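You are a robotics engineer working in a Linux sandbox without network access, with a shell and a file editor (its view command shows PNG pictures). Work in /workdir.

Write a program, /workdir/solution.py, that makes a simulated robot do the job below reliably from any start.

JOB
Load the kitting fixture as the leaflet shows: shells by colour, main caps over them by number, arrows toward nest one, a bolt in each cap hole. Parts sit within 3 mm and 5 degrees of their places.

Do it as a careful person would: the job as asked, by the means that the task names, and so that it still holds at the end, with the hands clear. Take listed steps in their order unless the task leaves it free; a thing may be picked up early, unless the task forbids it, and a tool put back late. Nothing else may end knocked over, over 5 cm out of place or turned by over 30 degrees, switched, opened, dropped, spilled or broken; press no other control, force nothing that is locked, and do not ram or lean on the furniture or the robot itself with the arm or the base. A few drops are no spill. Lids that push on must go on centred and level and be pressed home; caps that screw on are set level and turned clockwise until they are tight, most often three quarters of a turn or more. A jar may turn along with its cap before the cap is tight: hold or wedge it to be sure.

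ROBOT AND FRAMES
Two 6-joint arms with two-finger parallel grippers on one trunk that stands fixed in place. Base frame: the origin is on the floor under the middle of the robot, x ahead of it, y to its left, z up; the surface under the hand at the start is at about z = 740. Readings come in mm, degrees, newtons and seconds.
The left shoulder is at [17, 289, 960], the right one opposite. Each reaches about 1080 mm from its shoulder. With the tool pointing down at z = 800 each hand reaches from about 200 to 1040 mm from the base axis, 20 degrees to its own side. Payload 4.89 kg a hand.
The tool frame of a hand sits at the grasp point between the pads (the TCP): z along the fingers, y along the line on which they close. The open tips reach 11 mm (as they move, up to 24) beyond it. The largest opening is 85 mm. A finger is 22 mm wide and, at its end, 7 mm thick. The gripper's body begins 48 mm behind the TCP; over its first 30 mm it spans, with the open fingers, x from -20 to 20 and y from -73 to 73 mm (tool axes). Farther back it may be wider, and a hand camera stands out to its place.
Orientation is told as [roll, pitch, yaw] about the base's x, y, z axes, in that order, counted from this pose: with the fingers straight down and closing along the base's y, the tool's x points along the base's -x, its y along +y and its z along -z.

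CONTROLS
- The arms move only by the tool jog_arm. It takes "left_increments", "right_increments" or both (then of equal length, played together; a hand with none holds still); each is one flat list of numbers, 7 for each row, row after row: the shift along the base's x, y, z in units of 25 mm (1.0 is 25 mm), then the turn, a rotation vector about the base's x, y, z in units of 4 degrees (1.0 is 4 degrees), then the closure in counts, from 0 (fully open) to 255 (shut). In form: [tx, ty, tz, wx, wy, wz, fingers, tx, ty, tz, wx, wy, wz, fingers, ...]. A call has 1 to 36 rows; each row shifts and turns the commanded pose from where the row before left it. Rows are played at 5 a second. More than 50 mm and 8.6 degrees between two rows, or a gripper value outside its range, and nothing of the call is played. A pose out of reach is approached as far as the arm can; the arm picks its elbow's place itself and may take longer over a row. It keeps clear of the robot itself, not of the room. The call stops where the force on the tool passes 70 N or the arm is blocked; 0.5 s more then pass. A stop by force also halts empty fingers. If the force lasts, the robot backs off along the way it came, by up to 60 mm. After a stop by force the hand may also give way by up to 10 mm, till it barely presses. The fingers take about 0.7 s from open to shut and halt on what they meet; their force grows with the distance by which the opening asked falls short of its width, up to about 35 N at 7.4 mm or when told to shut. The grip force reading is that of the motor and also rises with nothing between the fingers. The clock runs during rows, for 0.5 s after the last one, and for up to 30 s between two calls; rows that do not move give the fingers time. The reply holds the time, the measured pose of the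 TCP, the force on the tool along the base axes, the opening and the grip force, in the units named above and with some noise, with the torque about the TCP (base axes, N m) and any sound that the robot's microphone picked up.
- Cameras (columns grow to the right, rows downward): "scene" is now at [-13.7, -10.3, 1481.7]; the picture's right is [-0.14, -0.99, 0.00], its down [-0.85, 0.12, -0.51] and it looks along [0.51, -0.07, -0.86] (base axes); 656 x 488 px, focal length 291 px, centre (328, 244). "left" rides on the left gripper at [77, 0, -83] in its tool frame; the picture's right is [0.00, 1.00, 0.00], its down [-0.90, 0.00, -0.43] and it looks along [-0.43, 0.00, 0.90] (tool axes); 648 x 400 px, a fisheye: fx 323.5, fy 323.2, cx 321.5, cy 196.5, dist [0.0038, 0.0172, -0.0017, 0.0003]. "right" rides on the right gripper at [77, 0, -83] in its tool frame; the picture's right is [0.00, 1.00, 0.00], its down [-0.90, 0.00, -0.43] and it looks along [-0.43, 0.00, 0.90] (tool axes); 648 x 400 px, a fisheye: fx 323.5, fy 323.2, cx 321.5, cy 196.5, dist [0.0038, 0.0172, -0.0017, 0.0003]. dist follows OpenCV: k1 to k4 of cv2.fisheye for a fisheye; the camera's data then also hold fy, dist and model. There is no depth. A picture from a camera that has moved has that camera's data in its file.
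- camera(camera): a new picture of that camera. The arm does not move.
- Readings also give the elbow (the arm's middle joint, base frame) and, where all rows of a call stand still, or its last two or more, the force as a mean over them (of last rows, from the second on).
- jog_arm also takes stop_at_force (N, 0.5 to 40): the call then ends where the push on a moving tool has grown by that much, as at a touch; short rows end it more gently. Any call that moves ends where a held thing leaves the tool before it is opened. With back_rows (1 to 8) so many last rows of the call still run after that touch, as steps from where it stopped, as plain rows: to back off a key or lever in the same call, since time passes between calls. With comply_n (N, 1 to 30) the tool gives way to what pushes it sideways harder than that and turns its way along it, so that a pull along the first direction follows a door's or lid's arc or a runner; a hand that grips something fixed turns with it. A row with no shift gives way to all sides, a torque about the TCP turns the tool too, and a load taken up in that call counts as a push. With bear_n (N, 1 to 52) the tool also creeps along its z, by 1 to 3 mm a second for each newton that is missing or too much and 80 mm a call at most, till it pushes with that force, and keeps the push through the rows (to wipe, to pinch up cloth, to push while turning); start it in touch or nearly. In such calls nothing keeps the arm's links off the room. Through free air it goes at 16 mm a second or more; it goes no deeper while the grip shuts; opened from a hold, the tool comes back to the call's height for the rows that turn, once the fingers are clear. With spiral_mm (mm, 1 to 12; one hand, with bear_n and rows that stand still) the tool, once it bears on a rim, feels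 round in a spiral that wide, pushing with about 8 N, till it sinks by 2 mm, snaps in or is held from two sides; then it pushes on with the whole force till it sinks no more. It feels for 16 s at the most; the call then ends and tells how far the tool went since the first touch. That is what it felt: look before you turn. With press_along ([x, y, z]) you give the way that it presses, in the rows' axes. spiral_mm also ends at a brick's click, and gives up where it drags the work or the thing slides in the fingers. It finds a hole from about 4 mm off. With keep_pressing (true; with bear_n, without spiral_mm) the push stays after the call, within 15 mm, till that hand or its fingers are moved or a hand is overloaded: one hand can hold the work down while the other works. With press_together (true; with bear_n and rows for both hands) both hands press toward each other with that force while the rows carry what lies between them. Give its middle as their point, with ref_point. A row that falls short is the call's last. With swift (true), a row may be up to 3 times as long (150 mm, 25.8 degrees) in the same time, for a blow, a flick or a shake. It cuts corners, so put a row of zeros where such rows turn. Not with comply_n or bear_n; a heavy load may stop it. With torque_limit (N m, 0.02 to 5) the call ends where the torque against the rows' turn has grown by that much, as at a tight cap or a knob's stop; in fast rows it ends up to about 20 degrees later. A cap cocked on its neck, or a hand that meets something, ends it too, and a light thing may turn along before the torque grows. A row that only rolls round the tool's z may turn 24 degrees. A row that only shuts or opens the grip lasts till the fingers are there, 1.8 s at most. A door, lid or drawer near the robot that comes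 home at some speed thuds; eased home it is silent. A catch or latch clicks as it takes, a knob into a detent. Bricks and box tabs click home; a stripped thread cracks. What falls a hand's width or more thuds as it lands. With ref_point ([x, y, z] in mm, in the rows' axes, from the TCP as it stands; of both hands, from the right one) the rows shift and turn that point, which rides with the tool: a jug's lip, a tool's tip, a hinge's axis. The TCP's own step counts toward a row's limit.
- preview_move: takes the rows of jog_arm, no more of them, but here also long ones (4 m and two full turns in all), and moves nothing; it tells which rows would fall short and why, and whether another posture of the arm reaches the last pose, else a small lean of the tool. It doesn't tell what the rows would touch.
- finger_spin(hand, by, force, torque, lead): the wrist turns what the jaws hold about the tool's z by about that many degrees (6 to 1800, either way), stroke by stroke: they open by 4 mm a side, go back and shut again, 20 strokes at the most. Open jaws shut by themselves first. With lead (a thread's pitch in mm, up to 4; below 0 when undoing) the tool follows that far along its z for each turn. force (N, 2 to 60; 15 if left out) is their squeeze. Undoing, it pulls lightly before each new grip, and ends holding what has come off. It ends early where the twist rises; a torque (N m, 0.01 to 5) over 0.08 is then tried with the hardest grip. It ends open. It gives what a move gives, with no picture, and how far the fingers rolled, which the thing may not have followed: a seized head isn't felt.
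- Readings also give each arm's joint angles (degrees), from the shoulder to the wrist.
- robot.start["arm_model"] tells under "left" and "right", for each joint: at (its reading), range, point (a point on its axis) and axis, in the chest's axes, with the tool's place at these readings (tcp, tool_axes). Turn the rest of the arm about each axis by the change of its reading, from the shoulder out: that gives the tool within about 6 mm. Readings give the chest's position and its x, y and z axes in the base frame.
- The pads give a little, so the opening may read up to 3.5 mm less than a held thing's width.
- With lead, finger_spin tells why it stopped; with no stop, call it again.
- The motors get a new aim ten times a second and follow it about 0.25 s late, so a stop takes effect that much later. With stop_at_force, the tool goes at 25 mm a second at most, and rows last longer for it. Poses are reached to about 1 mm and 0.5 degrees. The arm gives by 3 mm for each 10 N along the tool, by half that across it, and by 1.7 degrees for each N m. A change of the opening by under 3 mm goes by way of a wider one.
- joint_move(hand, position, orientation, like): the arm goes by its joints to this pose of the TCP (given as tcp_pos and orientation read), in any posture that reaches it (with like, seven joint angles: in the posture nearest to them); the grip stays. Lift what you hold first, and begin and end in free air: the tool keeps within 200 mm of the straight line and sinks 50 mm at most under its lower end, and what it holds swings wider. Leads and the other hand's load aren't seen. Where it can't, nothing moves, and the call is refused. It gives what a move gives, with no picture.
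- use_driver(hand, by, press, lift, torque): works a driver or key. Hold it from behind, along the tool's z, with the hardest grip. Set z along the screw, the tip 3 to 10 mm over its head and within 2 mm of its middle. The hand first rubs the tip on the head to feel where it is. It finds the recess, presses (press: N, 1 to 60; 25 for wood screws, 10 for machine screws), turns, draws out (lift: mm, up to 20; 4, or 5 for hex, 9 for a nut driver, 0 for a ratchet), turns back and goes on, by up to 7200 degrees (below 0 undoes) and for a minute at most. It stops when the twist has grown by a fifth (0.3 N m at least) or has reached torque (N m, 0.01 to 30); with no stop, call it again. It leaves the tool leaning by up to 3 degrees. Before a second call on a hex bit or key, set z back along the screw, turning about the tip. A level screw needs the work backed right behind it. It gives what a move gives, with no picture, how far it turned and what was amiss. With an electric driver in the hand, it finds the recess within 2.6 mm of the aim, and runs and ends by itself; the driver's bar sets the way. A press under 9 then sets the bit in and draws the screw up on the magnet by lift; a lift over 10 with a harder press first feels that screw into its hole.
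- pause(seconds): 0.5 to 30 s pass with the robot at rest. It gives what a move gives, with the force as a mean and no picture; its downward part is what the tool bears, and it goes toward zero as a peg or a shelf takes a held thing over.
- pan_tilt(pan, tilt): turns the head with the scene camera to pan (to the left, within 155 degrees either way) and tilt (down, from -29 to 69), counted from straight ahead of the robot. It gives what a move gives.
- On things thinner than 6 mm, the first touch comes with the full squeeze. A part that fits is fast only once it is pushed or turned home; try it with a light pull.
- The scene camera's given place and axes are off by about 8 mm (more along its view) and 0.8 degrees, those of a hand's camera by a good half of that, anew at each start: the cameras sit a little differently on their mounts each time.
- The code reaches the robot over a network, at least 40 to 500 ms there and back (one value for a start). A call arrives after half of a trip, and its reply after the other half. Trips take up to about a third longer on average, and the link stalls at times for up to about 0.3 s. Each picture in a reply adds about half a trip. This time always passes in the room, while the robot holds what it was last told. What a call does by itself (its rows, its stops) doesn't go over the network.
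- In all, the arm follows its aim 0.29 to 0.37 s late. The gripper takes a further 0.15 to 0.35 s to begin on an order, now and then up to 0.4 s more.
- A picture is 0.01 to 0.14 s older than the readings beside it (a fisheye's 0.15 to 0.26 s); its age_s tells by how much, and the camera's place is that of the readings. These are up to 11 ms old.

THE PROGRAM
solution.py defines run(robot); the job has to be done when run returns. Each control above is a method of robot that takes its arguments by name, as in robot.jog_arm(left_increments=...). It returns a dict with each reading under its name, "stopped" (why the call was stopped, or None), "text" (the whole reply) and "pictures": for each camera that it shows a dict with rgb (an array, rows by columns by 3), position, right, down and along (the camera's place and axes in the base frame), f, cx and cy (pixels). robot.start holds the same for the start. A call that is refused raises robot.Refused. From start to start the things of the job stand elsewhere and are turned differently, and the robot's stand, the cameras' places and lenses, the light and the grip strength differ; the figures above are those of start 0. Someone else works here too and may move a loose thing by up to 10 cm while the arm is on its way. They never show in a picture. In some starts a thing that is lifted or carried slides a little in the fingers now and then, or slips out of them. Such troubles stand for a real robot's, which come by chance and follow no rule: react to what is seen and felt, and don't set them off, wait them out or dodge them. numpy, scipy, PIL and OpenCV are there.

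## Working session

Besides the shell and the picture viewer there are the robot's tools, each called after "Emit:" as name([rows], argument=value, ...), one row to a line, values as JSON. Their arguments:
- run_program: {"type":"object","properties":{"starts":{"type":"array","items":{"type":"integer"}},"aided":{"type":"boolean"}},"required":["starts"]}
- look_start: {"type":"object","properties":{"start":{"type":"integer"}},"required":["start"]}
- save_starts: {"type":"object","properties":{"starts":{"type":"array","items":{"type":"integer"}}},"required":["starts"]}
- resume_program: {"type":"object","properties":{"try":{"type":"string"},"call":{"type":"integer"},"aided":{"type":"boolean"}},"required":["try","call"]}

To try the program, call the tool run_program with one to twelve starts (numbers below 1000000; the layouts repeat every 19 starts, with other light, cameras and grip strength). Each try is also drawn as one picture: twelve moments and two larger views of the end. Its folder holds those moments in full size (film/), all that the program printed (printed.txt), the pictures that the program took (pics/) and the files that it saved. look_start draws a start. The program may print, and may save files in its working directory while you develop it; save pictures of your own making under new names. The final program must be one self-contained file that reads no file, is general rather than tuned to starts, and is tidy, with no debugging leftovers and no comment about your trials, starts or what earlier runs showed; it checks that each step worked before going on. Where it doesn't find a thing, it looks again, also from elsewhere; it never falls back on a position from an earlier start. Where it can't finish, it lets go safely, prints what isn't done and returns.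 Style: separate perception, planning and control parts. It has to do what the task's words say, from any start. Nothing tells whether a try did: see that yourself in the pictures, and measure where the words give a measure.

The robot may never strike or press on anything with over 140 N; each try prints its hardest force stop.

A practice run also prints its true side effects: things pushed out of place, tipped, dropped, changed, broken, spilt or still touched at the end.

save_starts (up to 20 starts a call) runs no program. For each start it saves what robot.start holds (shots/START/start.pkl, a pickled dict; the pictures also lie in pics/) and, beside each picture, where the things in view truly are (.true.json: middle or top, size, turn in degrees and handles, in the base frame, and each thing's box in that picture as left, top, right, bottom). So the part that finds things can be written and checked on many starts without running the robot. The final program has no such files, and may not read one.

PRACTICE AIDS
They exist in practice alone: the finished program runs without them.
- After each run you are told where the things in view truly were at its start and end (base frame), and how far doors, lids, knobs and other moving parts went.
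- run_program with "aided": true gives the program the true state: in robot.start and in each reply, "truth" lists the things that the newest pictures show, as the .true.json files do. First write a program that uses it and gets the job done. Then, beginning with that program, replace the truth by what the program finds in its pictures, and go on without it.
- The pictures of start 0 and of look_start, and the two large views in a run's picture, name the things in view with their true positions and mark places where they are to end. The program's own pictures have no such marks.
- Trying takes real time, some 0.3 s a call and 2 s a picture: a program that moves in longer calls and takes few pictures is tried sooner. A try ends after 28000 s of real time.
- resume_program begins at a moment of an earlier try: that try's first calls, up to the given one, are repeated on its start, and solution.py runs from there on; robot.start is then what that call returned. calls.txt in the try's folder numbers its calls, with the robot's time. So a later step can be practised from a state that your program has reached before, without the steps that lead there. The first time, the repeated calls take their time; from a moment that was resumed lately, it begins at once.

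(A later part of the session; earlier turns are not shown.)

```bash
cd /workdir; cat src/p3_recognition.py
```

```text
# ======================================================================================
# Perception: finding the things
# ======================================================================================


class Sighting:
    """A pose found for a shape. It covers `area` pixels; the other measures are shares: of the shape
    that is `shown`, of its pixels that suit its looks, of those that nothing else explains, and of
    its edges that the pictures bear out."""

    def __init__(self, views, shape, pose):
        gain, suited, self.area, whole = evidence(views, shape, pose[None], 1500)[:, 0]
        self.shown = self.area / (whole + 1)
        self.pose, self.suits, self.adds = pose, suited / (self.area + 1), gain / (self.area + 1)
        edges = [edges_of(view, shape, pose, 3) for view in views]
        met = sum(e.weights @ ramp(np.abs(e.errors(pose)), 2, 1) for e in edges)
        self.traced = met / (1 + sum(e.lengths.sum() for e in edges))

    @property
    def merit(self):
        return self.area * (self.adds + 0.5 * (self.traced - 0.4))

    @property
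    def is_likely(self):
        return self.area > 100 and self.suits > 0.6

    @property
    def stands_out(self):
        return self.is_likely and self.adds > 0

    @property
    def is_good(self):
        return self.is_likely and self.adds > -0.15 and self.traced + 0.25 * self.adds > 0.44


def prepare(views, world, without=None):
    for view in views:
        view.expect(world.things(without), world)


def find_standing(views, shape, xs, ys, yaws):
    """The best place on a grid for a thing that stands upright on the bench."""
    x, y, yaw = (grid.ravel() for grid in np.meshgrid(xs, ys, yaws))
    guesses = frame(np.c_[x, y, np.full(len(x), BENCH_Z)], turn(np.outer(yaw, Z)))
    return Sighting(views, shape, climb(views, shape, guesses, np.array([14, 14, 0, 0, 0, 6]), rounds=16)[0])


def find_station(view, world):
    """Put the fixture, the bolt rack and the leaflet of the head's picture in the world; False if one is not seen."""
    fixture = fixture_shape([TINTED] * 5)
    found = find_standing([view], fixture, range(300, 850, 20), range(-350, 351, 16), range(-30, 31, 10))
    world.fixed = {"fixture": (fixture, found.pose, None)}
    x, y = found.pose[:2, 3]
    searches = [("rack", rack_shape(), None, (-250, 200), 600, range(-90, 90, 15)),
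                ("leaflet", leaflet_shape(), ANY, (90, 300), 250, range(-30, 31, 10))]
    for name, shape, look, (near, far), aside, yaws in searches:
        if found.stands_out:
            prepare([view], world)
            found = find_standing([view], shape, x + np.arange(near, far, 20), y + np.arange(-aside, aside, 20), yaws)
            world.fixed[name] = (shape, refine([view], shape, found.pose, np.array([15, 15, 0, 0, 0, 5])), look)
    return found.stands_out


def refine_fixed(views, world, name):
    """Improve the pose of the rack or the leaflet from the hands' pictures."""
    shape, pose, look = world.fixed.pop(name)
    prepare(views, world)
    spread = np.array([10, 10, 0, 0, 0, 2])
    pose = refine(views, shape, climb(views, shape, pose[None], spread, rounds=14)[0], spread)
    world.fixed[name] = (shape, pose, look)


def find_bench(views, world):
    """The corners of the bench's outline, from where its colour shows."""
    places = Terrain.places()[::4, ::4]
    points = np.concatenate([places, np.full(places.shape[:2] + (1,), BENCH_Z)], -1)
    green = np.zeros(places.shape[:2], np.uint8)
    for view in views:
        cells, inside = view.cells(view.project(points))
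        green |= inside & (view.suits[BENCH].take(cells) > 0.6)
    green = cv2.morphologyEx(green, cv2.MORPH_OPEN, np.ones((5, 5), np.uint8))
    _, regions, measures, _ = cv2.connectedComponentsWithStats(cv2.dilate(green, np.ones((5, 5), np.uint8)))
    seen = places[(green > 0) & (regions == 1 + measures[1:, cv2.CC_STAT_AREA].argmax())]
    local = (seen - world.fixture[:2, 3]) @ world.fixture[:2, :2]
    (near, right), (far, left) = np.percentile(local, (0.3, 99.7), axis=0)
    return rectangle(near - 4, far + 4, right - 4, left + 4) @ world.fixture[:2, :2].T + world.fixture[:2, 3]


def calibrate(views, world):
    """Fit the fixture's pose and the cameras' mounts together to the colour patches.

    Returns the pose, and the share of the patches' edges that it fits within a pixel.
    """
    shape, pose, _ = world.fixed["fixture"]
    patches, cameras = patches_shape([TINTED] * 5), list(dict.fromkeys(view.camera for view in views))
    edges = []
    for view in views:
        view.expect([], world)
        view.explained[:] = 0.5
        seen = climb([view], shape, pose[None], np.array([12, 12, 4, 0, 0, 1.5]), rounds=14)[0]
        view.expect([(shape, seen, None)], world)
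        edges.append(edges_of(view, patches, refine([view], patches, seen, np.array([5, 5, 5, 1, 1, 1])), 2))

    def adopt(values):
        for camera, own in zip(cameras, values[3:].reshape(-1, 9)):
            camera.mount, camera.shift = own[:6], own[6:]
        return pose @ frame((*values[:2], 0), turn(values[2] * Z))

    def errors_of(values):
        fixture = adopt(values)
        return np.concatenate([e.errors(fixture) for e in edges])

    spread = np.r_[30, 30, 5, np.tile(np.repeat([5, 0.6, 0.6], 3), len(cameras))]
    values = np.zeros(len(spread))
    for tolerance in (40, 8, 2.5, 1):
        values = fit_edges(errors_of, values, spread, np.concatenate([e.weights for e in edges]), tolerance)
        if tolerance < 8:
            for view in views:
                view.expect([(shape, adopt(values), None)], world)
            edges = [edges_of(view, patches, adopt(values), 2) for view in views]
    return adopt(values), np.mean(np.abs(errors_of(values)) < 1)


def fields(views, pose, half_sizes, step):
    """Each good view of a flat field in the x-y plane of a pose, with the pixels that it covers."""
    xs, ys = (np.arange(-half, half + 0.01, step) for half in half_sizes)
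    corners = apply(pose, np.c_[rectangle(xs[0], xs[-1], ys[0], ys[-1]), np.zeros(4)])
    for view in views:
        if unit(view.pose[:3, 3] - pose[:3, 3]) @ pose[:3, 2] > 0.45 and view.shows(corners).all():
            yield view, view.patch(pose, xs, ys), cv2.contourArea(view.project(corners).astype(np.float32))


def balance_on_labels(views, fixture):
    """Set each camera's white by the fixture's number labels."""
    for camera in {view.camera for view in views}:
        own = [view for view in views if view.camera is camera]
        whites = [np.percentile(patch, 70, axis=(0, 1)) for place in LABEL_PLACES
                  for _, patch, _ in fields(own, fixture @ frame(place), (9, 11), 1)]
        cast = np.median(whites, axis=0)
        camera.white = camera.white * cast / cast.mean()
        for view in own:
            view.balance()


def read_colours(views, fixture):
    """The colour of each nest's patch; None for one that is not clear."""
    colours = []
    for place in PATCH_PLACES:
        point = apply(fixture, place)
        votes = [view.suits[:TINTED].reshape(TINTED, -1)[:, view.cells(view.project(point))[0]]
                 for view in views if view.shows(point)]
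        share = np.mean(votes, axis=0) if votes else np.zeros(TINTED)
        colours.append(int(share.argmax()) if share.max() > 0.5 else None)
    return colours


def glyph(patch):
    """A label's digit at a standard place and size, as a vector of length one."""
    light = patch.mean(2)
    paper, dark = np.percentile(light, (75, 4))
    ink = np.clip((paper - light) / (paper - dark + 0.02) - 0.25, 0, 0.75)
    moments = cv2.moments(ink)
    mass = moments["m00"] + 1e-6
    scale = np.sqrt(moments["mu02"] / mass) / 6 + 1e-3
    warp = np.array([[scale, 0, moments["m10"] / mass - 12 * scale], [0, scale, moments["m01"] / mass - 14 * scale]])
    digit = cv2.warpAffine(ink, warp, (25, 29), flags=cv2.INTER_LINEAR | cv2.WARP_INVERSE_MAP)
    digit = cv2.GaussianBlur(digit, (0, 0), 1.0).ravel()
    return unit(digit - digit.mean())


def read_digits(views, fixture):
    """The nests' numbers as the fixture's labels show them, to compare the caps' numbers with."""
    found = [list(fields(views, fixture @ frame(place), (9.5, 10), 0.4)) for place in LABEL_PLACES]
    return np.array([unit(sum(glyph(patch) * area for _, patch, area in seen)) for seen in found])


def read_cap(views, world, pose):
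    """A cap's pose with the arrow the right way round, and how well each number fits its labels.

    Both ways round fit the body alike. Labels that no view shows give no score.
    """
    xs, ys = np.meshgrid(np.arange(-9, 9.1, 0.5), np.arange(-10, 10.1, 0.5), indexing="ij")
    outline = CAP_ARROW.astype(np.float32)
    arrow = np.array([cv2.pointPolygonTest(outline, point, False) > 0 for point in zip(xs.ravel(), ys.ravel())])
    pointing = unit(arrow * 1.0 - arrow[::-1])
    seen = fields(views, pose @ frame(CROWN_TOP * Z), (9, 10), 0.5)
    if sum(area * ramp(colour_measures(patch)[2], 0.1, 0.3).ravel() @ pointing for _, patch, area in seen) < 0:
        pose = pose @ frame(axes=turn(180 * Z))
    scores, total = np.zeros(5), 0
    for label in CAP_LABELS:
        for _, patch, area in fields(views, pose @ label, (5.4, 5.6), 0.25):
            if area > 120:
                scores, total = scores + area * (world.digits @ glyph(patch)), total + area
    return pose, scores / max(total, 1)


def resting(shape, axes, level=BENCH_Z):
    """Poses with given axes whose lowest point lies at a level, above the origin."""
    lowest = (axes[..., 2, :] @ shape.corners.T).min(-1)
    return frame(np.multiply.outer(level - lowest, Z), axes)


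def settled(part, pose):
    """A pose that is nearly one of lying flat on the bench, made exactly so. A bolt, which is the
    same all round, gets the spin that puts its y level."""
    if part.kind is BOLT:
        axis = pose[:3, 2]
        level = unit(np.cross(Z, axis)) if angle_to(axis, Z) > 8 else swing(Z, axis) @ Y
        return frame(pose[:3, 3], np.array([np.cross(level, axis), level, axis]).T)
    for rest in part.kind.rests:
        up = pose[:3, :3] @ rest[2]
        flat = resting(part.shape, swing(up, Z) @ pose[:3, :3])
        shift = apply(pose, part.shape.middle) - apply(flat, part.shape.middle)
        if angle_to(up, Z) < 5 and abs(shift[2]) < 3:
            return shifted(flat, shift * (1, 1, 0))
    return pose


def guesses_from(views, part, rng, count, anyhow):
    """Poses that put some point of a part on a pixel of its look that nothing known explains.

    It stands upright on the bench, or with `anyhow` lies in any way on anything.
    """
    shape, guesses = part.shape, []
    look = {SHELL: part.label, CAP: GREY, BOLT: BLACK}[part.kind]
    for view in views:
        odd = view.suits[look] - view.explained
        if anyhow and part.kind is SHELL:
            odd = np.maximum(odd, 0.6 * (view.suits[METAL] - view.explained))
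        rows, columns = np.nonzero(cv2.erode(odd, np.ones((2, 2), np.uint8)) > 0.25)
        if len(rows):
            chosen = rng.choice(len(rows), count, p=odd[rows, columns] ** 3 / np.sum(odd[rows, columns] ** 3))
            rests = part.kind.rests[rng.integers(len(part.kind.rests), size=count) * anyhow]
            tipped = anyhow & (rng.random(count) < 0.6)
            axes = turn(np.outer(rng.uniform(0, 360, count), Z)) @ rests
            axes = turn(rng.normal(size=(count, 3)) * 25 * tipped[:, None]) @ axes
            level = BENCH_Z + anyhow * rng.choice([0, 0, PLATE_TOP, NEST_FLOOR, RACK_TOP, 60], count)
            poses = resting(shape, axes, level)
            own = shape.points if anyhow else shape.points[shape.looks == look]
            points = np.einsum("nij,nj->ni", axes, own[rng.integers(len(own), size=count)]) + poses[:, :3, 3]
            hits = view.at_height(view.camera.rays[rows[chosen], columns[chosen]], points[:, 2])
            guesses.append(shifted(poses, hits - points))
    return np.concatenate(guesses) if guesses else np.zeros((0, 4, 4))


def find_upright(views, world, part):
    """The likeliest place of a part that stands upright on the bench, or None."""
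    prepare(views, world, part)
    guesses = guesses_from(views, part, np.random.default_rng(0), 1500, False)
    guesses = guesses[(world.from_edge(guesses[:, :3, 3]) > 0) & (world.ground.at(guesses[:, :3, 3]) < BENCH_Z + 1)]
    if not len(guesses):
        return None
    spread = np.array([5, 5, 0, 0, 0, 12])
    found = [Sighting(views, part.shape, pose) for pose in climb(views, part.shape, guesses, spread)]
    best = max(found, key=lambda sighting: sighting.stands_out * sighting.merit)
    best = Sighting(views, part.shape, refine(views, part.shape, best.pose, spread))
    return best if best.is_good else None


def find_fallen(views, world, part, near, within):
    """The likeliest pose of a part that lies anyhow within a distance of a point, or None."""
    prepare(views, world, part)
    shape, terrain = part.shape, world.terrain(part)
    points = shape.points[shape.probes(120)[0]]

    def plausibility(poses):
        placed = apply(poses, points)
        sunk = ramp(terrain.at(placed, -2) - placed[..., 2], 2, 8).mean(1)
        afloat = np.maximum((placed[..., 2] - terrain.at(placed, 4)).min(1) - 3, 0)
        return np.exp(-6 * sunk) / (1 + (afloat / 6) ** 2)

    guesses = guesses_from(views, part, np.random.default_rng(len(views)), 12000, True)
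    middles = apply(guesses, shape.middle[None])[:, 0]
    guesses = guesses[(np.linalg.norm((middles - near)[:, :2], axis=1) < within) & (world.from_edge(middles) > 0)]
    guesses = guesses[np.argsort(-plausibility(guesses), kind="stable")[:12000]]
    poses = np.zeros((0, 4, 4))
    if len(guesses):
        poses = climb(views, shape, guesses, np.array([6, 6, 5, 12, 12, 12]), keep=40, rounds=14, by_edges=1.5, plausibility=plausibility)
        poses = climb(views, shape, poses, np.array([3, 3, 3, 12, 12, 12]), keep=4, by_edges=1.5, plausibility=plausibility)
    found = [Sighting(views, shape, refine(views, shape, pose, np.array([2, 2, 2, 4, 4, 4]))) for pose in poses]
    for seat in world.vacant(world.seats(part) + world.rack_holes() * (part.kind is BOLT), part):
        if views and np.linalg.norm((seat[:3, 3] - near)[:2]) < within:
            found.append(Sighting(views, shape, refine(views, shape, seat, np.array([1, 1, 0.3, 1, 1, 1]))))
    found = [sighting for sighting in found if sighting.is_good]
    return max(found, key=lambda sighting: sighting.merit, default=None)


def track(views, world, part, pose, spread):
    """Find a part again near a pose."""
    prepare(views, world, part)
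    spread = np.asarray(spread, float)
    near = climb(views, part.shape, pose[None], spread, rounds=7)[0]
    return Sighting(views, part.shape, refine(views, part.shape, near, spread, expected=pose))


def fit_in_hand(view, shape, tool, start, expected):
    """The pads leave a part free only to slide along them and to turn about the line on which they close."""
    return refine([view], shape, start, np.array([3, 0.4, 3, 0.7, 8, 0.7]), tool[:3, :3], expected)


def find_in_hand(view, world, part, tool, held):
    """How a part sits between the fingers, as a sighting in the base frame."""
    prepare([view], world, part)
    shape, expected = part.shape, tool @ held
    steady = Sighting([view], shape, fit_in_hand(view, shape, tool, expected, expected))
    edges = edges_of(view, shape, steady.pose, 2)
    if not len(edges.points):
        return steady
    slides = product(np.arange(-9, 9.1, 1.5), [0], np.arange(-9, 12.1, 1.5), [0], np.arange(-24, 24.1, 1.5), [0])
    pads = tool @ frame(12 * Z)
    guesses = pads @ nudge(np.array(list(slides))) @ inverse(pads) @ steady.pose
    starts = climb([view], shape, guesses, np.array([1.5, 0, 1.5, 0, 2, 0]), tool[:3, :3], keep=5, rounds=6,
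                   weigh=lambda poses, gains: gains + steady.area * edges.share_at(poses))
    slid = max((Sighting([view], shape, fit_in_hand(view, shape, tool, start, start)) for start in starts[:2]),
               key=lambda sighting: sighting.merit)
    return slid if slid.merit > steady.merit + 0.015 * steady.area else steady
```

```bash
cd /workdir; cat src/p4_planning.py
```

```text
# ======================================================================================
# Planning: reach, grasps, places and paths
# ======================================================================================

FULLY_OPEN = 85
GREATEST_LEAN = 52
CAMERA_IN_TOOL = np.array([77.0, 0.0, -83.0])
CAMERA_SLANT = 25.5


def lean_of(tools):
    return angle_to(tools[..., :3, 2], -Z)


def askew_of(tools):
    """How far from level the fingers close."""
    return np.abs(90 - angle_to(tools[..., :3, 1], Z))


class Arm:
    """Where an arm can go, from the lengths of its links."""

    TOOL, WRIST, SIDEWAYS, SHORTEST, LONGEST, GREATEST_SPIN = 242.0, 100.0, 133.3, 163.0, 808.0, 170.0

    def __init__(self, side, start):
        self.side, self.sign = side, 1 if side == "left" else -1
        self.shoulder = np.add(start["chest position"], start["arm_model"][side]["point"][0])
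        self.parked = frame((450, 650 * self.sign, 1010), FINGERS_DOWN)

    def wrist(self, tools):
        """The middle of the wrist, the way along its middle link, and the way from there to the forearm."""
        middle = tools[..., :3, 3] - self.TOOL * tools[..., :3, 2]
        out = np.maximum(np.linalg.norm((middle - self.shoulder)[..., :2], axis=-1), self.SIDEWAYS)
        bearing = np.radians(heading(middle - self.shoulder)) + self.sign * np.arcsin(self.SIDEWAYS / out)
        sideways = np.stack([-np.sin(bearing), np.cos(bearing), 0 * bearing], -1)
        return middle, unit(np.cross(sideways, tools[..., :3, 2])), self.sign * sideways

    def posture(self, tools):
        """How far the arm is stretched, and the angle of its last joint."""
        middle, link, sideways = self.wrist(tools)
        along, across = tools[..., :3, 2], tools[..., :3, 0]
        stretch = np.linalg.norm(middle + self.WRIST * link + self.SIDEWAYS * sideways - self.shoulder, axis=-1)
        spin = np.arctan2((np.cross(across, link) * along).sum(-1), (link * across).sum(-1))
        outside = np.linalg.norm((middle - self.shoulder)[..., :2], axis=-1) > self.SIDEWAYS + 10
        return stretch * outside, np.degrees(spin)

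    def wrist_room(self, tools, terrain):
        """How far the wrist's housings could sink before they touch."""
        middle, link, sideways = self.wrist(tools)
        balls = np.array([middle + back * link + aside * sideways
                          for back, aside in ((60, 0), (125, 0), (self.WRIST, 70), (self.WRIST, 140))])
        return (balls[..., 2] - terrain.at(balls, 44)).min(0) - 58

    def spans(self, tools):
        """Whether poses are neither too near, nor too far, nor up against the other arm's shoulder."""
        stretch = self.posture(tools)[0]
        other = np.linalg.norm(tools[..., :2, 3] - self.shoulder[:2] * (1, -1), axis=-1)
        return (stretch > self.SHORTEST) & (stretch < self.LONGEST) & (other > 275)

    def strain(self, tools, terrain):
        """A cost for poses near the limits of the arm; endless for those beyond."""
        stretch, spin = self.posture(tools)
        cost = np.maximum(stretch - 740, 0) / 30 + np.maximum(190 - stretch, 0) / 15 + np.maximum(np.abs(spin) - 140, 0) / 30
        usable = self.spans(tools) & (np.abs(spin) < self.GREATEST_SPIN - 6) & (lean_of(tools) < GREATEST_LEAN)
        return np.where(usable & (self.wrist_room(tools, terrain) > 8), cost, np.inf)

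    def strain_with_lift(self, tools, terrain):
        return self.strain(tools, terrain) + self.strain(shifted(tools, 70 * Z), terrain)


class Grasps:
    """Ways to hold a shape: the tool's pose in the shape's frame, the width held, and a cost.

    A family of grasps closes along one direction on some points, from all round. Its spots say
    where on the pads a point may lie: how far off their middle and how far from their tips.
    """

    def __init__(self, shape, families):
        rows, body = [], shape.points[shape.probes(400)[0]]
        for closing, width, points, spots in families:
            reach, start = finger_reach(width), Z if closing[1] else Y
            for (point, point_cost), (across, depth, spot_cost), angle, sign in product(
                    points, spots, range(0, 360, 15), (1, -1)):
                along = turn(angle * closing) @ start
                axes = np.array([np.cross(sign * closing, along), sign * closing, along]).T
                tool = frame(point + axes @ (-across, 0, depth - reach), axes)
                x, y, z = apply(inverse(tool), body).T
                in_the_way = (np.abs(x) < 12.5) & (np.abs(np.abs(y) - width / 2 - 19) < 17.5) & (z < reach + 1)
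                if z.min() > -44 and not in_the_way.any():
                    rows.append((tool, width, point_cost + spot_cost))
        self.tools, self.widths, self.costs = (np.array(column) for column in zip(*rows))

    def spun(self, spins):
        """Add the same grasps turned about the shape's z."""
        self.tools = (frame(axes=turn(np.outer(spins, Z)))[:, None] @ self.tools).reshape(-1, 4, 4)
        self.widths, self.costs = np.tile(self.widths, len(spins)), np.tile(self.costs, len(spins))
        return self


@cache
def grasps_of(kind):
    corners = [(7, 4, 3), (-7, 4, 3)]
    if kind is SHELL:
        on_arch = [(25.2 * turn(angle * Y) @ Z, abs(angle) / 15) for angle in (0, 35, -35, 65, -65)]
        sides = (Y, 19, on_arch, [(0, 13, 0), (0, 7, 1.5), *corners])
        feet = (X, 52, [(4 * Z, 6)], [(0, 8, 0), (0, 4, 1), *corners, (0, -4.5, 8)])
        walls = [(radial, 5, [(23.9 * radial, 14)], [(0, 4, 0), (0, -4.5, 4)]) for radial in turn(np.outer((-55, 0, 55), Y)) @ Z]
        return Grasps(shell_shape(RED), [sides, feet, *walls])
    if kind is CAP:
        spots = [(0, 16, 0), (0, 9, 1.5), (5, 6, 4), (-5, 6, 4), (0, -3.5, 8)]
        flanks = (Y, 24, [(40 * Z, 0), ((-42, 0, 26), 5), ((42, 0, 26), 5)], spots)
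        bosses = (Z, 49, [((x, 0, HOLE_TOP / 2), 6) for x in (-42, 42)], spots)
        return Grasps(cap_shape(), [flanks, bosses, (Z, 35, [(41.5 * Z, 4)], spots)])
    head = (Y, 18, [(87.5 * Z, 0)], [(0, 17, 0), (0, 4, 2), *corners])
    shank = (Y, 9, [(54 * Z, 6), (42 * Z, 8)], [(0, 10, 0), (0, 4, 1), *corners])
    rim = (Z, 12, [(86.7 * Z, 16)], [(0, -5.5, 0), (5, -5.5, 1), (-5, -5.5, 1)])
    return Grasps(bolt_shape(), [head, shank, rim]).spun((0, 12, 30, 60, 90, 120, 150, 168))


class Transfer:
    """A plan to take a part with an arm and to put it down at a pose."""

    def __init__(self, arm, pick, grasp, width, opening):
        self.arm, self.pick, self.grasp, self.width, self.opening = arm, pick, grasp, width, opening

    def aim_at(self, part):
        """Follow the part to where it is now. On a bolt, which is round, the hand keeps its side."""
        if part.kind is BOLT:
            was = self.pick @ inverse(self.grasp)
            self.grasp = frame(axes=part.pose[:3, :3].T @ swing(was[:3, 2], part.pose[:3, 2]) @ was[:3, :3]) @ self.grasp
        self.pick = part.pose @ self.grasp


class Release:
    """Where a held part is to end, how far over that it is let go, and how wide the fingers open.

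    The hand feels its way down from `entry` over that, and may stop short by `slack`.
    """

    def __init__(self, seat, fall, opening, may_fall, entry):
        self.seat, self.fall, self.opening = seat, fall, opening
        self.entry, self.slack = max(entry - fall, 0), may_fall - fall + 3.5

    def tool(self, held, rise=0):
        return shifted(self.seat @ inverse(held), (self.fall + rise) * Z)


class Planner:
    def __init__(self, world, arms):
        self.world, self.arms = world, arms

    # ---- where to look from

    def viewpoint(self, arm, target, azimuth, slant, distance):
        """A free tool pose whose camera looks at a target, from as near the wished side as can be; or None."""
        terrain = self.world.terrain()
        for farther, aside, steeper in product((0, 40, 90), (0, 25, -25), (0, 20, -20)):
            axes = turn((azimuth + aside) * Z) @ turn((CAMERA_SLANT - slant + steeper) * Y) @ FINGERS_DOWN
            sight = axes @ turn(-CAMERA_SLANT * Y) @ Z
            tool = frame(target - (distance + farther) * sight - axes @ CAMERA_IN_TOOL, axes)
            if arm.strain(tool, terrain) < 2 and terrain.clearance(tool, hand_points(FULLY_OPEN), 10) > 30:
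                return tool
        return None

    # ---- how to hold a part and where to put it

    @staticmethod
    def finger_room(tools, widths, terrain, allowed):
        """For each tool pose, the widest useful opening at which the hand is free once it is raised
        by no more than is allowed (0 if there is none), and that rise."""
        openings, rises = np.zeros(len(tools), int), np.zeros(len(tools))
        for width, play in product(np.unique(widths), (20, 10)):
            open_to = int(min(width + play, FULLY_OPEN))
            chosen = np.flatnonzero((widths == width) & (openings == 0))
            room = np.minimum(terrain.clearance(tools[chosen], hand_points(open_to), 2 + play // 10),
                              terrain.clearance(tools[chosen], hand_points(int(width)), -2))
            free = room + allowed >= 1
            openings[chosen[free]], rises[chosen[free]] = open_to, np.maximum(1 - room[free], 0)
        return openings, rises

    def free_spots(self, part, near):
        """A few places on the bench with room all round, within the reach of both arms."""
        taken = (self.world.terrain(part).heights > BENCH_Z + 1) | (self.world.inland < 20)
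        room = np.minimum(cv2.distanceTransform(np.uint8(~taken), cv2.DIST_L2, 3) * Terrain.CELL, 85)[::5, ::5]
        places = Terrain.places()[::5, ::5]
        tools = frame(np.dstack([places, 0 * room + BENCH_Z + 60]), FINGERS_DOWN)
        merit = room - np.linalg.norm(places - near[:2], axis=-1) / 30 - sum(20 * ~arm.spans(tools) for arm in self.arms)
        spots = []
        while len(spots) < 5 and merit.max() > 0:
            best = np.unravel_index(merit.argmax(), merit.shape)
            if room[best] > part.shape.radius + 5:
                spots.append((*places[best], 0))
            merit[np.linalg.norm(places - places[best], axis=-1) < 110] = -1
        return np.reshape(spots, (-1, 3))

    def can_be_turned(self, part, poses, rests, terrain):
        """For each pose of a part, whether an arm has room for a firm grasp that turns it to one of the rests."""
        grasps = grasps_of(part.kind)
        useful = (lean_of(frame(axes=rests)[:, None] @ grasps.tools) < GREATEST_LEAN).any(0) & (grasps.costs < 11)
        picks = poses[:, None] @ grasps.tools[useful]
        rows, columns = np.nonzero((lean_of(picks) < GREATEST_LEAN) & (askew_of(picks) < 8))
        picks, widths = picks[rows, columns], grasps.widths[useful][columns]
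        easy = np.min([arm.strain_with_lift(picks, terrain) for arm in self.arms], axis=0) < 3
        roomy = self.finger_room(picks[easy], widths[easy], terrain, 0)[0] >= widths[easy] + 20
        return np.isin(np.arange(len(poses)), rows[easy][roomy])

    def destinations(self, part, near, terrain):
        """Sets of poses to bring a part to, the most useful first: its seats, then places from which
        it is easier to seat. Each comes with costs, the fall allowed and the height of entry."""
        kind, world = part.kind, self.world

        def with_spins(poses, costs):
            return (np.array(poses)[:, None] @ kind.spins).reshape(-1, 4, 4), np.repeat(costs, len(kind.spins))

        for seats in [world.ready_seats(part)] + ([world.rack_holes()] if kind is BOLT else []):
            seats = world.vacant(seats, part)
            if seats:
                yield *with_spins(seats, range(len(seats))), kind.may_fall[0], kind.entry
        spots, yaws = self.free_spots(part, near), turn(np.outer(range(0, 360, 30), Z))
        for better, rests in zip([np.eye(3)[None], *kind.stages], kind.stages):
            poses = resting(part.shape, (yaws[:, None] @ rests).reshape(-1, 3, 3))
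            poses = shifted(poses, -apply(poses, part.shape.middle[None])[:, 0] * (1, 1, 0))
            poses = (frame(spots)[:, None] @ poses).reshape(-1, 4, 4)
            handy = np.flatnonzero(self.can_be_turned(part, poses, better, terrain))
            if len(handy):
                yield *with_spins(poses[handy], handy * len(spots) // len(poses)), kind.may_fall[1], 10

    def releases(self, part, destination, holds, terrain):
        """Pairs of a hold and a release at a destination, cheapest first.

        A hold is an arm, the tool's pose now or at the pick, the grasp, its width and a cost.
        """
        seats, seat_costs, may_fall, entry = destination
        costs = np.zeros((len(holds), len(seats)))
        for row, (arm, pick, grasp, _, cost) in zip(costs, holds):
            tools = seats @ grasp
            turned = np.abs(arm.posture(tools)[1] - arm.posture(pick)[1])
            row[:] = (cost + seat_costs + arm.strain_with_lift(tools, terrain) + turned / 200
                      + (lean_of(tools) / 13) ** 2 + np.abs(heading(-tools[:, :3, 0])) / 100)
        order = np.argsort(costs, axis=None, kind="stable")[:min(np.isfinite(costs).sum(), 4000)]
        for at in range(0, len(order), 50):
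            rows, columns = np.unravel_index(order[at:at + 50], costs.shape)
            tools = seats[columns] @ np.array([holds[row][2] for row in rows])
            openings, falls = self.finger_room(tools, np.array([holds[row][3] for row in rows]), terrain, may_fall)
            for i in np.flatnonzero(openings):
                yield rows[i], Release(seats[columns[i]], falls[i], openings[i], may_fall, entry)

    def transfers(self, part, tools_now, busy_arm):
        """For each kind of destination, the ways to get a part there: pairs of a transfer and a release."""
        terrain, grasps = self.world.terrain(part), grasps_of(part.kind)
        picks = part.pose @ grasps.tools
        askew = askew_of(picks)
        chosen = np.flatnonzero((lean_of(picks) < GREATEST_LEAN) & (askew < 40))
        openings = self.finger_room(picks[chosen], grasps.widths[chosen], terrain, 0)[0]
        holds, plans = [], []
        for arm, (i, opening) in product(self.arms, zip(chosen, openings)):
            pick, width = picks[i], grasps.widths[i]
            cost = grasps.costs[i] + (lean_of(pick) / 16) ** 2 + (askew[i] / 20) ** 2 + 3 * (opening < width + 20)
            cost += arm.strain_with_lift(pick, terrain) + 1.5 * (arm is not busy_arm)
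            if opening and np.isfinite(cost):
                cost += abs(arm.posture(pick)[1] - arm.posture(tools_now[arm.side])[1]) / 300
                holds.append((arm, pick, grasps.tools[i], width, cost))
                plans.append(Transfer(arm, pick, grasps.tools[i], width, opening))
        for destination in self.destinations(part, part.pose[:3, 3], terrain):
            yield ((plans[row], release) for row, release in self.releases(part, destination, holds, terrain))

    def releases_of_held(self, part, arm, tool, held, width):
        """For each kind of destination, the ways to put down a part as it is held."""
        terrain, hold = self.world.terrain(part), (arm, tool, inverse(held), width, 0)
        for destination in self.destinations(part, tool[:3, 3], terrain):
            yield (release for _, release in self.releases(part, destination, [hold], terrain))

    # ---- how to get there

    def corners(self, arm, start, end, terrain, load_radius):
        """The corners of the cheapest way over the bench. It keeps off tall things, and a load stays
        over the bare bench as long as it can, where a fall would do least harm."""
        places = Terrain.places()[2::5, 2::5]
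        heights = terrain.heights.reshape(len(places), 5, -1, 5).max((1, 3)) - BENCH_Z

        def within(radius):
            return cv2.dilate(heights, cv2.getStructuringElement(cv2.MORPH_ELLIPSE, (2 * int(radius / 10) + 1,) * 2))

        def spanned(height):
            return arm.spans(frame(np.dstack([places, 0 * heights + BENCH_Z + height]), FINGERS_DOWN))

        tolls = 1 + 20.0 * (within(100) > 145) + 30.0 * ~spanned(170)
        if load_radius:
            tolls += within(load_radius + 12) / 12 + 3 * (within(170) > 200) + 3 * ~spanned(60)
            tolls += 5 * ramp(self.world.from_edge(places), 110, 30)
        nodes = np.vstack([start[:2], end[:2], places[::5, ::5][(spanned(170) & (self.world.from_edge(places) > 0))[::5, ::5]]])
        nodes = nodes[np.linalg.norm(nodes - start[:2], axis=1) + np.linalg.norm(nodes - end[:2], axis=1)
                      < np.linalg.norm(start[:2] - end[:2]) + 450].astype(np.float32)
        shares = np.linspace(0.01, 0.99, 40, dtype=np.float32)[:, None]
        rows, columns = Terrain.cells(nodes[:, None, None] * (1 - shares) + nodes[None, :, None] * shares)
        costs = tolls[rows // 5, columns // 5].mean(-1) * np.linalg.norm(nodes[:, None] - nodes, axis=-1) + 40
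        following, way = dijkstra(costs, indices=1, return_predecessors=True)[1], [0]
        while way[-1] != 1:
            way.append(following[way[-1]])
        return np.vstack([start[:2], nodes[way[1:-1]], end[:2]])

    def path(self, arm, start, end, gap, load=None, room=30):
        """Tool poses from one pose to another with `room` under the hand and its load; None if the arm
        cannot follow. The load is given as points in the tool frame."""
        terrain, body = self.world.terrain(), hand_points(*gap)
        lowest = BENCH_Z + 150 if load is None else 0
        radius = 0 if load is None else np.ptp(load @ end[:2, :3].T, axis=0).max() / 2
        body = body if load is None else np.vstack([body, load])
        corners = self.corners(arm, start[:3, 3], end[:3, 3], terrain, radius)
        marks = np.r_[0, np.cumsum(np.linalg.norm(np.diff(corners, axis=0), axis=1) + 1e-3)]
        leans = [turn_of(swing(-Z, pose[:3, 2])) for pose in (start, end)]
        yaws = [heading(-(turn(-lean) @ pose[:3, 0])) for lean, pose in zip(leans, (start, end))]
        short = wrapped(yaws[1] - yaws[0])
        for yaw in (short, short - 360 * np.sign(short)):
            count = int(max(marks[-1] / 8, (abs(yaw) + np.linalg.norm(leans[1] - leans[0])) / 3)) + 2
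            along = np.linspace(0, marks[-1], count)
            share = ramp(along, 0, max(marks[-1] - 120, 0.6 * marks[-1]))[:, None]
            axes = turn(leans[0] + share * (leans[1] - leans[0])) @ turn((yaws[0] + share * yaw) * Z) @ FINGERS_DOWN
            poses = frame(np.c_[np.interp(along, marks, corners[:, 0]), np.interp(along, marks, corners[:, 1]), 0 * along], axes)
            heights = room - np.minimum(terrain.clearance(poses, body, 8), arm.wrist_room(poses, terrain))
            heights = np.maximum(heights, min(lowest, max(start[2, 3], end[2, 3])))
            heights[[0, -1]] = np.maximum(heights[[0, -1]], (start[2, 3], end[2, 3]))
            for _ in range(12):
                heights += 15 * (arm.posture(shifted(poses, np.outer(heights, Z)))[0] < arm.SHORTEST)
            slack = np.maximum(np.abs(along[:, None] - along) - 20, 0)
            poses = shifted(poses, np.outer((heights - 0.8 * slack).max(1), Z))
            stretch, spin = arm.posture(poses)
            if np.abs(spin).max() < arm.GREATEST_SPIN + 3 and stretch.min() > arm.SHORTEST - 5 and stretch.max() < arm.LONGEST + 5:
                return [*poses, end]
        return None
```

```bash
cd /workdir; cat src/p5_control.py
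```

```text
# ======================================================================================
# Control: moving the arms and taking pictures
# ======================================================================================


class Setback(Exception):
    """A step did not work; it can be tried again."""


class Blocked(Setback):
    """A part does not go into its place."""


class GiveUp(Exception):
    """The job cannot be finished."""


def in_steps(start, poses, step, degrees=8.0):
    """The fewest poses that follow a path closely and lie no farther apart than one row may."""
    dense = [start]
    for pose in poses:
        first = dense[-1]
        change = np.r_[pose[:3, 3] - first[:3, 3], turn_of(pose[:3, :3] @ first[:3, :3].T)]
        count = int(max(np.linalg.norm(change[:3]) / step, np.linalg.norm(change[3:]) / degrees)) + 1
        dense += [frame(first[:3, 3] + change[:3] * k / count, turn(change[3:] * k / count) @ first[:3, :3])
                  for k in range(1, count + 1)]
    kept = [0]
    for i in range(2, len(dense)):
        distance, angle = apart(dense[kept[-1]], dense[i])
        passed = np.array([pose[:3, 3] for pose in dense[kept[-1]:i + 1]]) - dense[kept[-1]][:3, 3]
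        if distance > step or angle > degrees or np.linalg.norm(np.cross(passed, unit(passed[-1])), axis=1).max() > 2:
            kept.append(i - 1)
    return [dense[i] for i in kept[1:]] + [dense[-1]]


def rows_for(start, poses, closure):
    rows = []
    for before, pose in zip([start, *poses], poses):
        rows.append([*(pose[:3, 3] - before[:3, 3]) / 25, *turn_of(pose[:3, :3] @ before[:3, :3].T) / 4, closure])
    return rows


class Rig:
    """The robot, with its latest readings."""

    def __init__(self, robot):
        self.robot, self.readings = robot, robot.start
        self.cameras = {name: Camera() for name in ("left", "right", "scene")}
        self.hands = {side: Hand(self, Arm(side, robot.start)) for side in ("left", "right")}

    def picture(self, name):
        picture = self.robot.camera(camera=name)["pictures"][name]
        grippers = [(gripper_shape(3 * round(hand.gap / 3)), hand.tool, None) for hand in self.hands.values()]
        return View(picture, self.cameras[name], grippers)

    def turn_head(self, pan, tilt):
        self.readings = self.robot.pan_tilt(pan=float(pan), tilt=float(tilt))


class Hand:
    """One arm with its gripper. Every move is counted from the measured pose, so errors do not add up."""

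    def __init__(self, rig, arm):
        self.rig, self.arm, self.side = rig, arm, arm.side
        self.opening, self.held_width = FULLY_OPEN, None

    @property
    def tool(self):
        angles = self.rig.readings[f"{self.side}_orientation"]
        axes = Rotation.from_euler("xyz", angles, degrees=True).as_matrix() @ FINGERS_DOWN
        return frame(self.rig.readings[f"{self.side}_tcp_pos"] + self.rig.cameras[self.side].shift, axes)

    @property
    def gap(self):
        return self.rig.readings[f"{self.side}_finger_gap"]

    @property
    def closure(self):
        return (FULLY_OPEN - self.opening) * 3

    def increments(self, rows):
        return {f"{self.side}_increments": [float(value) for row in rows for value in row]}

    def play(self, rows, **options):
        """Play rows; True if they ended at the touch that was asked for."""
        for at in range(0, len(rows), 36):
            reply = self.rig.readings = self.rig.robot.jog_arm(**self.increments(rows[at:at + 36]), **options)
            stopped = reply["stopped"] or ""
            if self.held_width and ("left the tool" in stopped or self.gap < max(self.held_width - 7, 1.2)):
                self.held_width = None
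                raise Setback("it slipped out of the fingers")
            if stopped and options:
                return True
            if stopped or any("out of reach" in key for key in reply):
                raise Setback(f"the {self.side} arm stopped: {stopped or 'out of reach'}")
        return False

    def rest(self, count):
        return [[0] * 6 + [self.closure]] * count

    def follow(self, poses, step=45, **options):
        """Move along poses, waiting at sharp corners so that they are not cut."""
        rows = []
        for row in rows_for(self.tool, in_steps(self.tool, poses, step), self.closure):
            last, this = np.array((rows or [row])[-1][:3]), np.array(row[:3])
            if min(np.linalg.norm(last), np.linalg.norm(this)) > 0.1 and angle_to(unit(last), unit(this)) > 65:
                rows += self.rest(1)
            rows.append(row)
        return self.play(rows + self.rest(2), **options)

    def can_follow(self, poses):
        """Ask the robot whether it could go along poses."""
        for step in (60, 100, 160, 400):
            chosen = np.flatnonzero(np.diff(np.cumsum([max(distance, 2.5 * angle) for distance, angle in map(
                apart, [self.tool, *poses], poses)]) // step, append=np.inf))
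            if len(chosen) <= 36:
                break
        try:
            reply = self.rig.robot.preview_move(**self.increments(rows_for(self.tool, [poses[i] for i in chosen], self.closure)))
        except self.rig.robot.Refused:
            return False
        return "fall short" not in reply["text"]

    def settle_at(self, pose, tolerance=0.5):
        """Go to a pose nearby and correct until the hand is there."""
        for _ in range(4):
            error = self.tool[:3, 3] - pose[:3, 3]
            if np.linalg.norm(error * (1, 1, 0.3)) < tolerance and apart(self.tool, pose)[1] < tolerance:
                break
            self.follow([pose], 25)

    def feel_to(self, pose, force):
        """Go slowly to a pose, or until something is touched; how far short the hand ends."""
        self.follow([pose], 5, stop_at_force=force)
        return np.linalg.norm(self.tool[:3, 3] - pose[:3, 3])

    def feel_for_hole(self, direction):
        self.play(self.rest(2), bear_n=6, spiral_mm=4, press_along=[float(value) for value in direction])

    def set_fingers(self, opening):
        self.opening, self.held_width = opening, None
        self.play(self.rest(5))

    def close_on(self, width):
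        """Shut the fingers; True if they hold something of about this width."""
        self.set_fingers(0)
        self.held_width = width if max(width - 6, 1.2) < self.gap < width + 6 else None
        return self.held_width is not None
```

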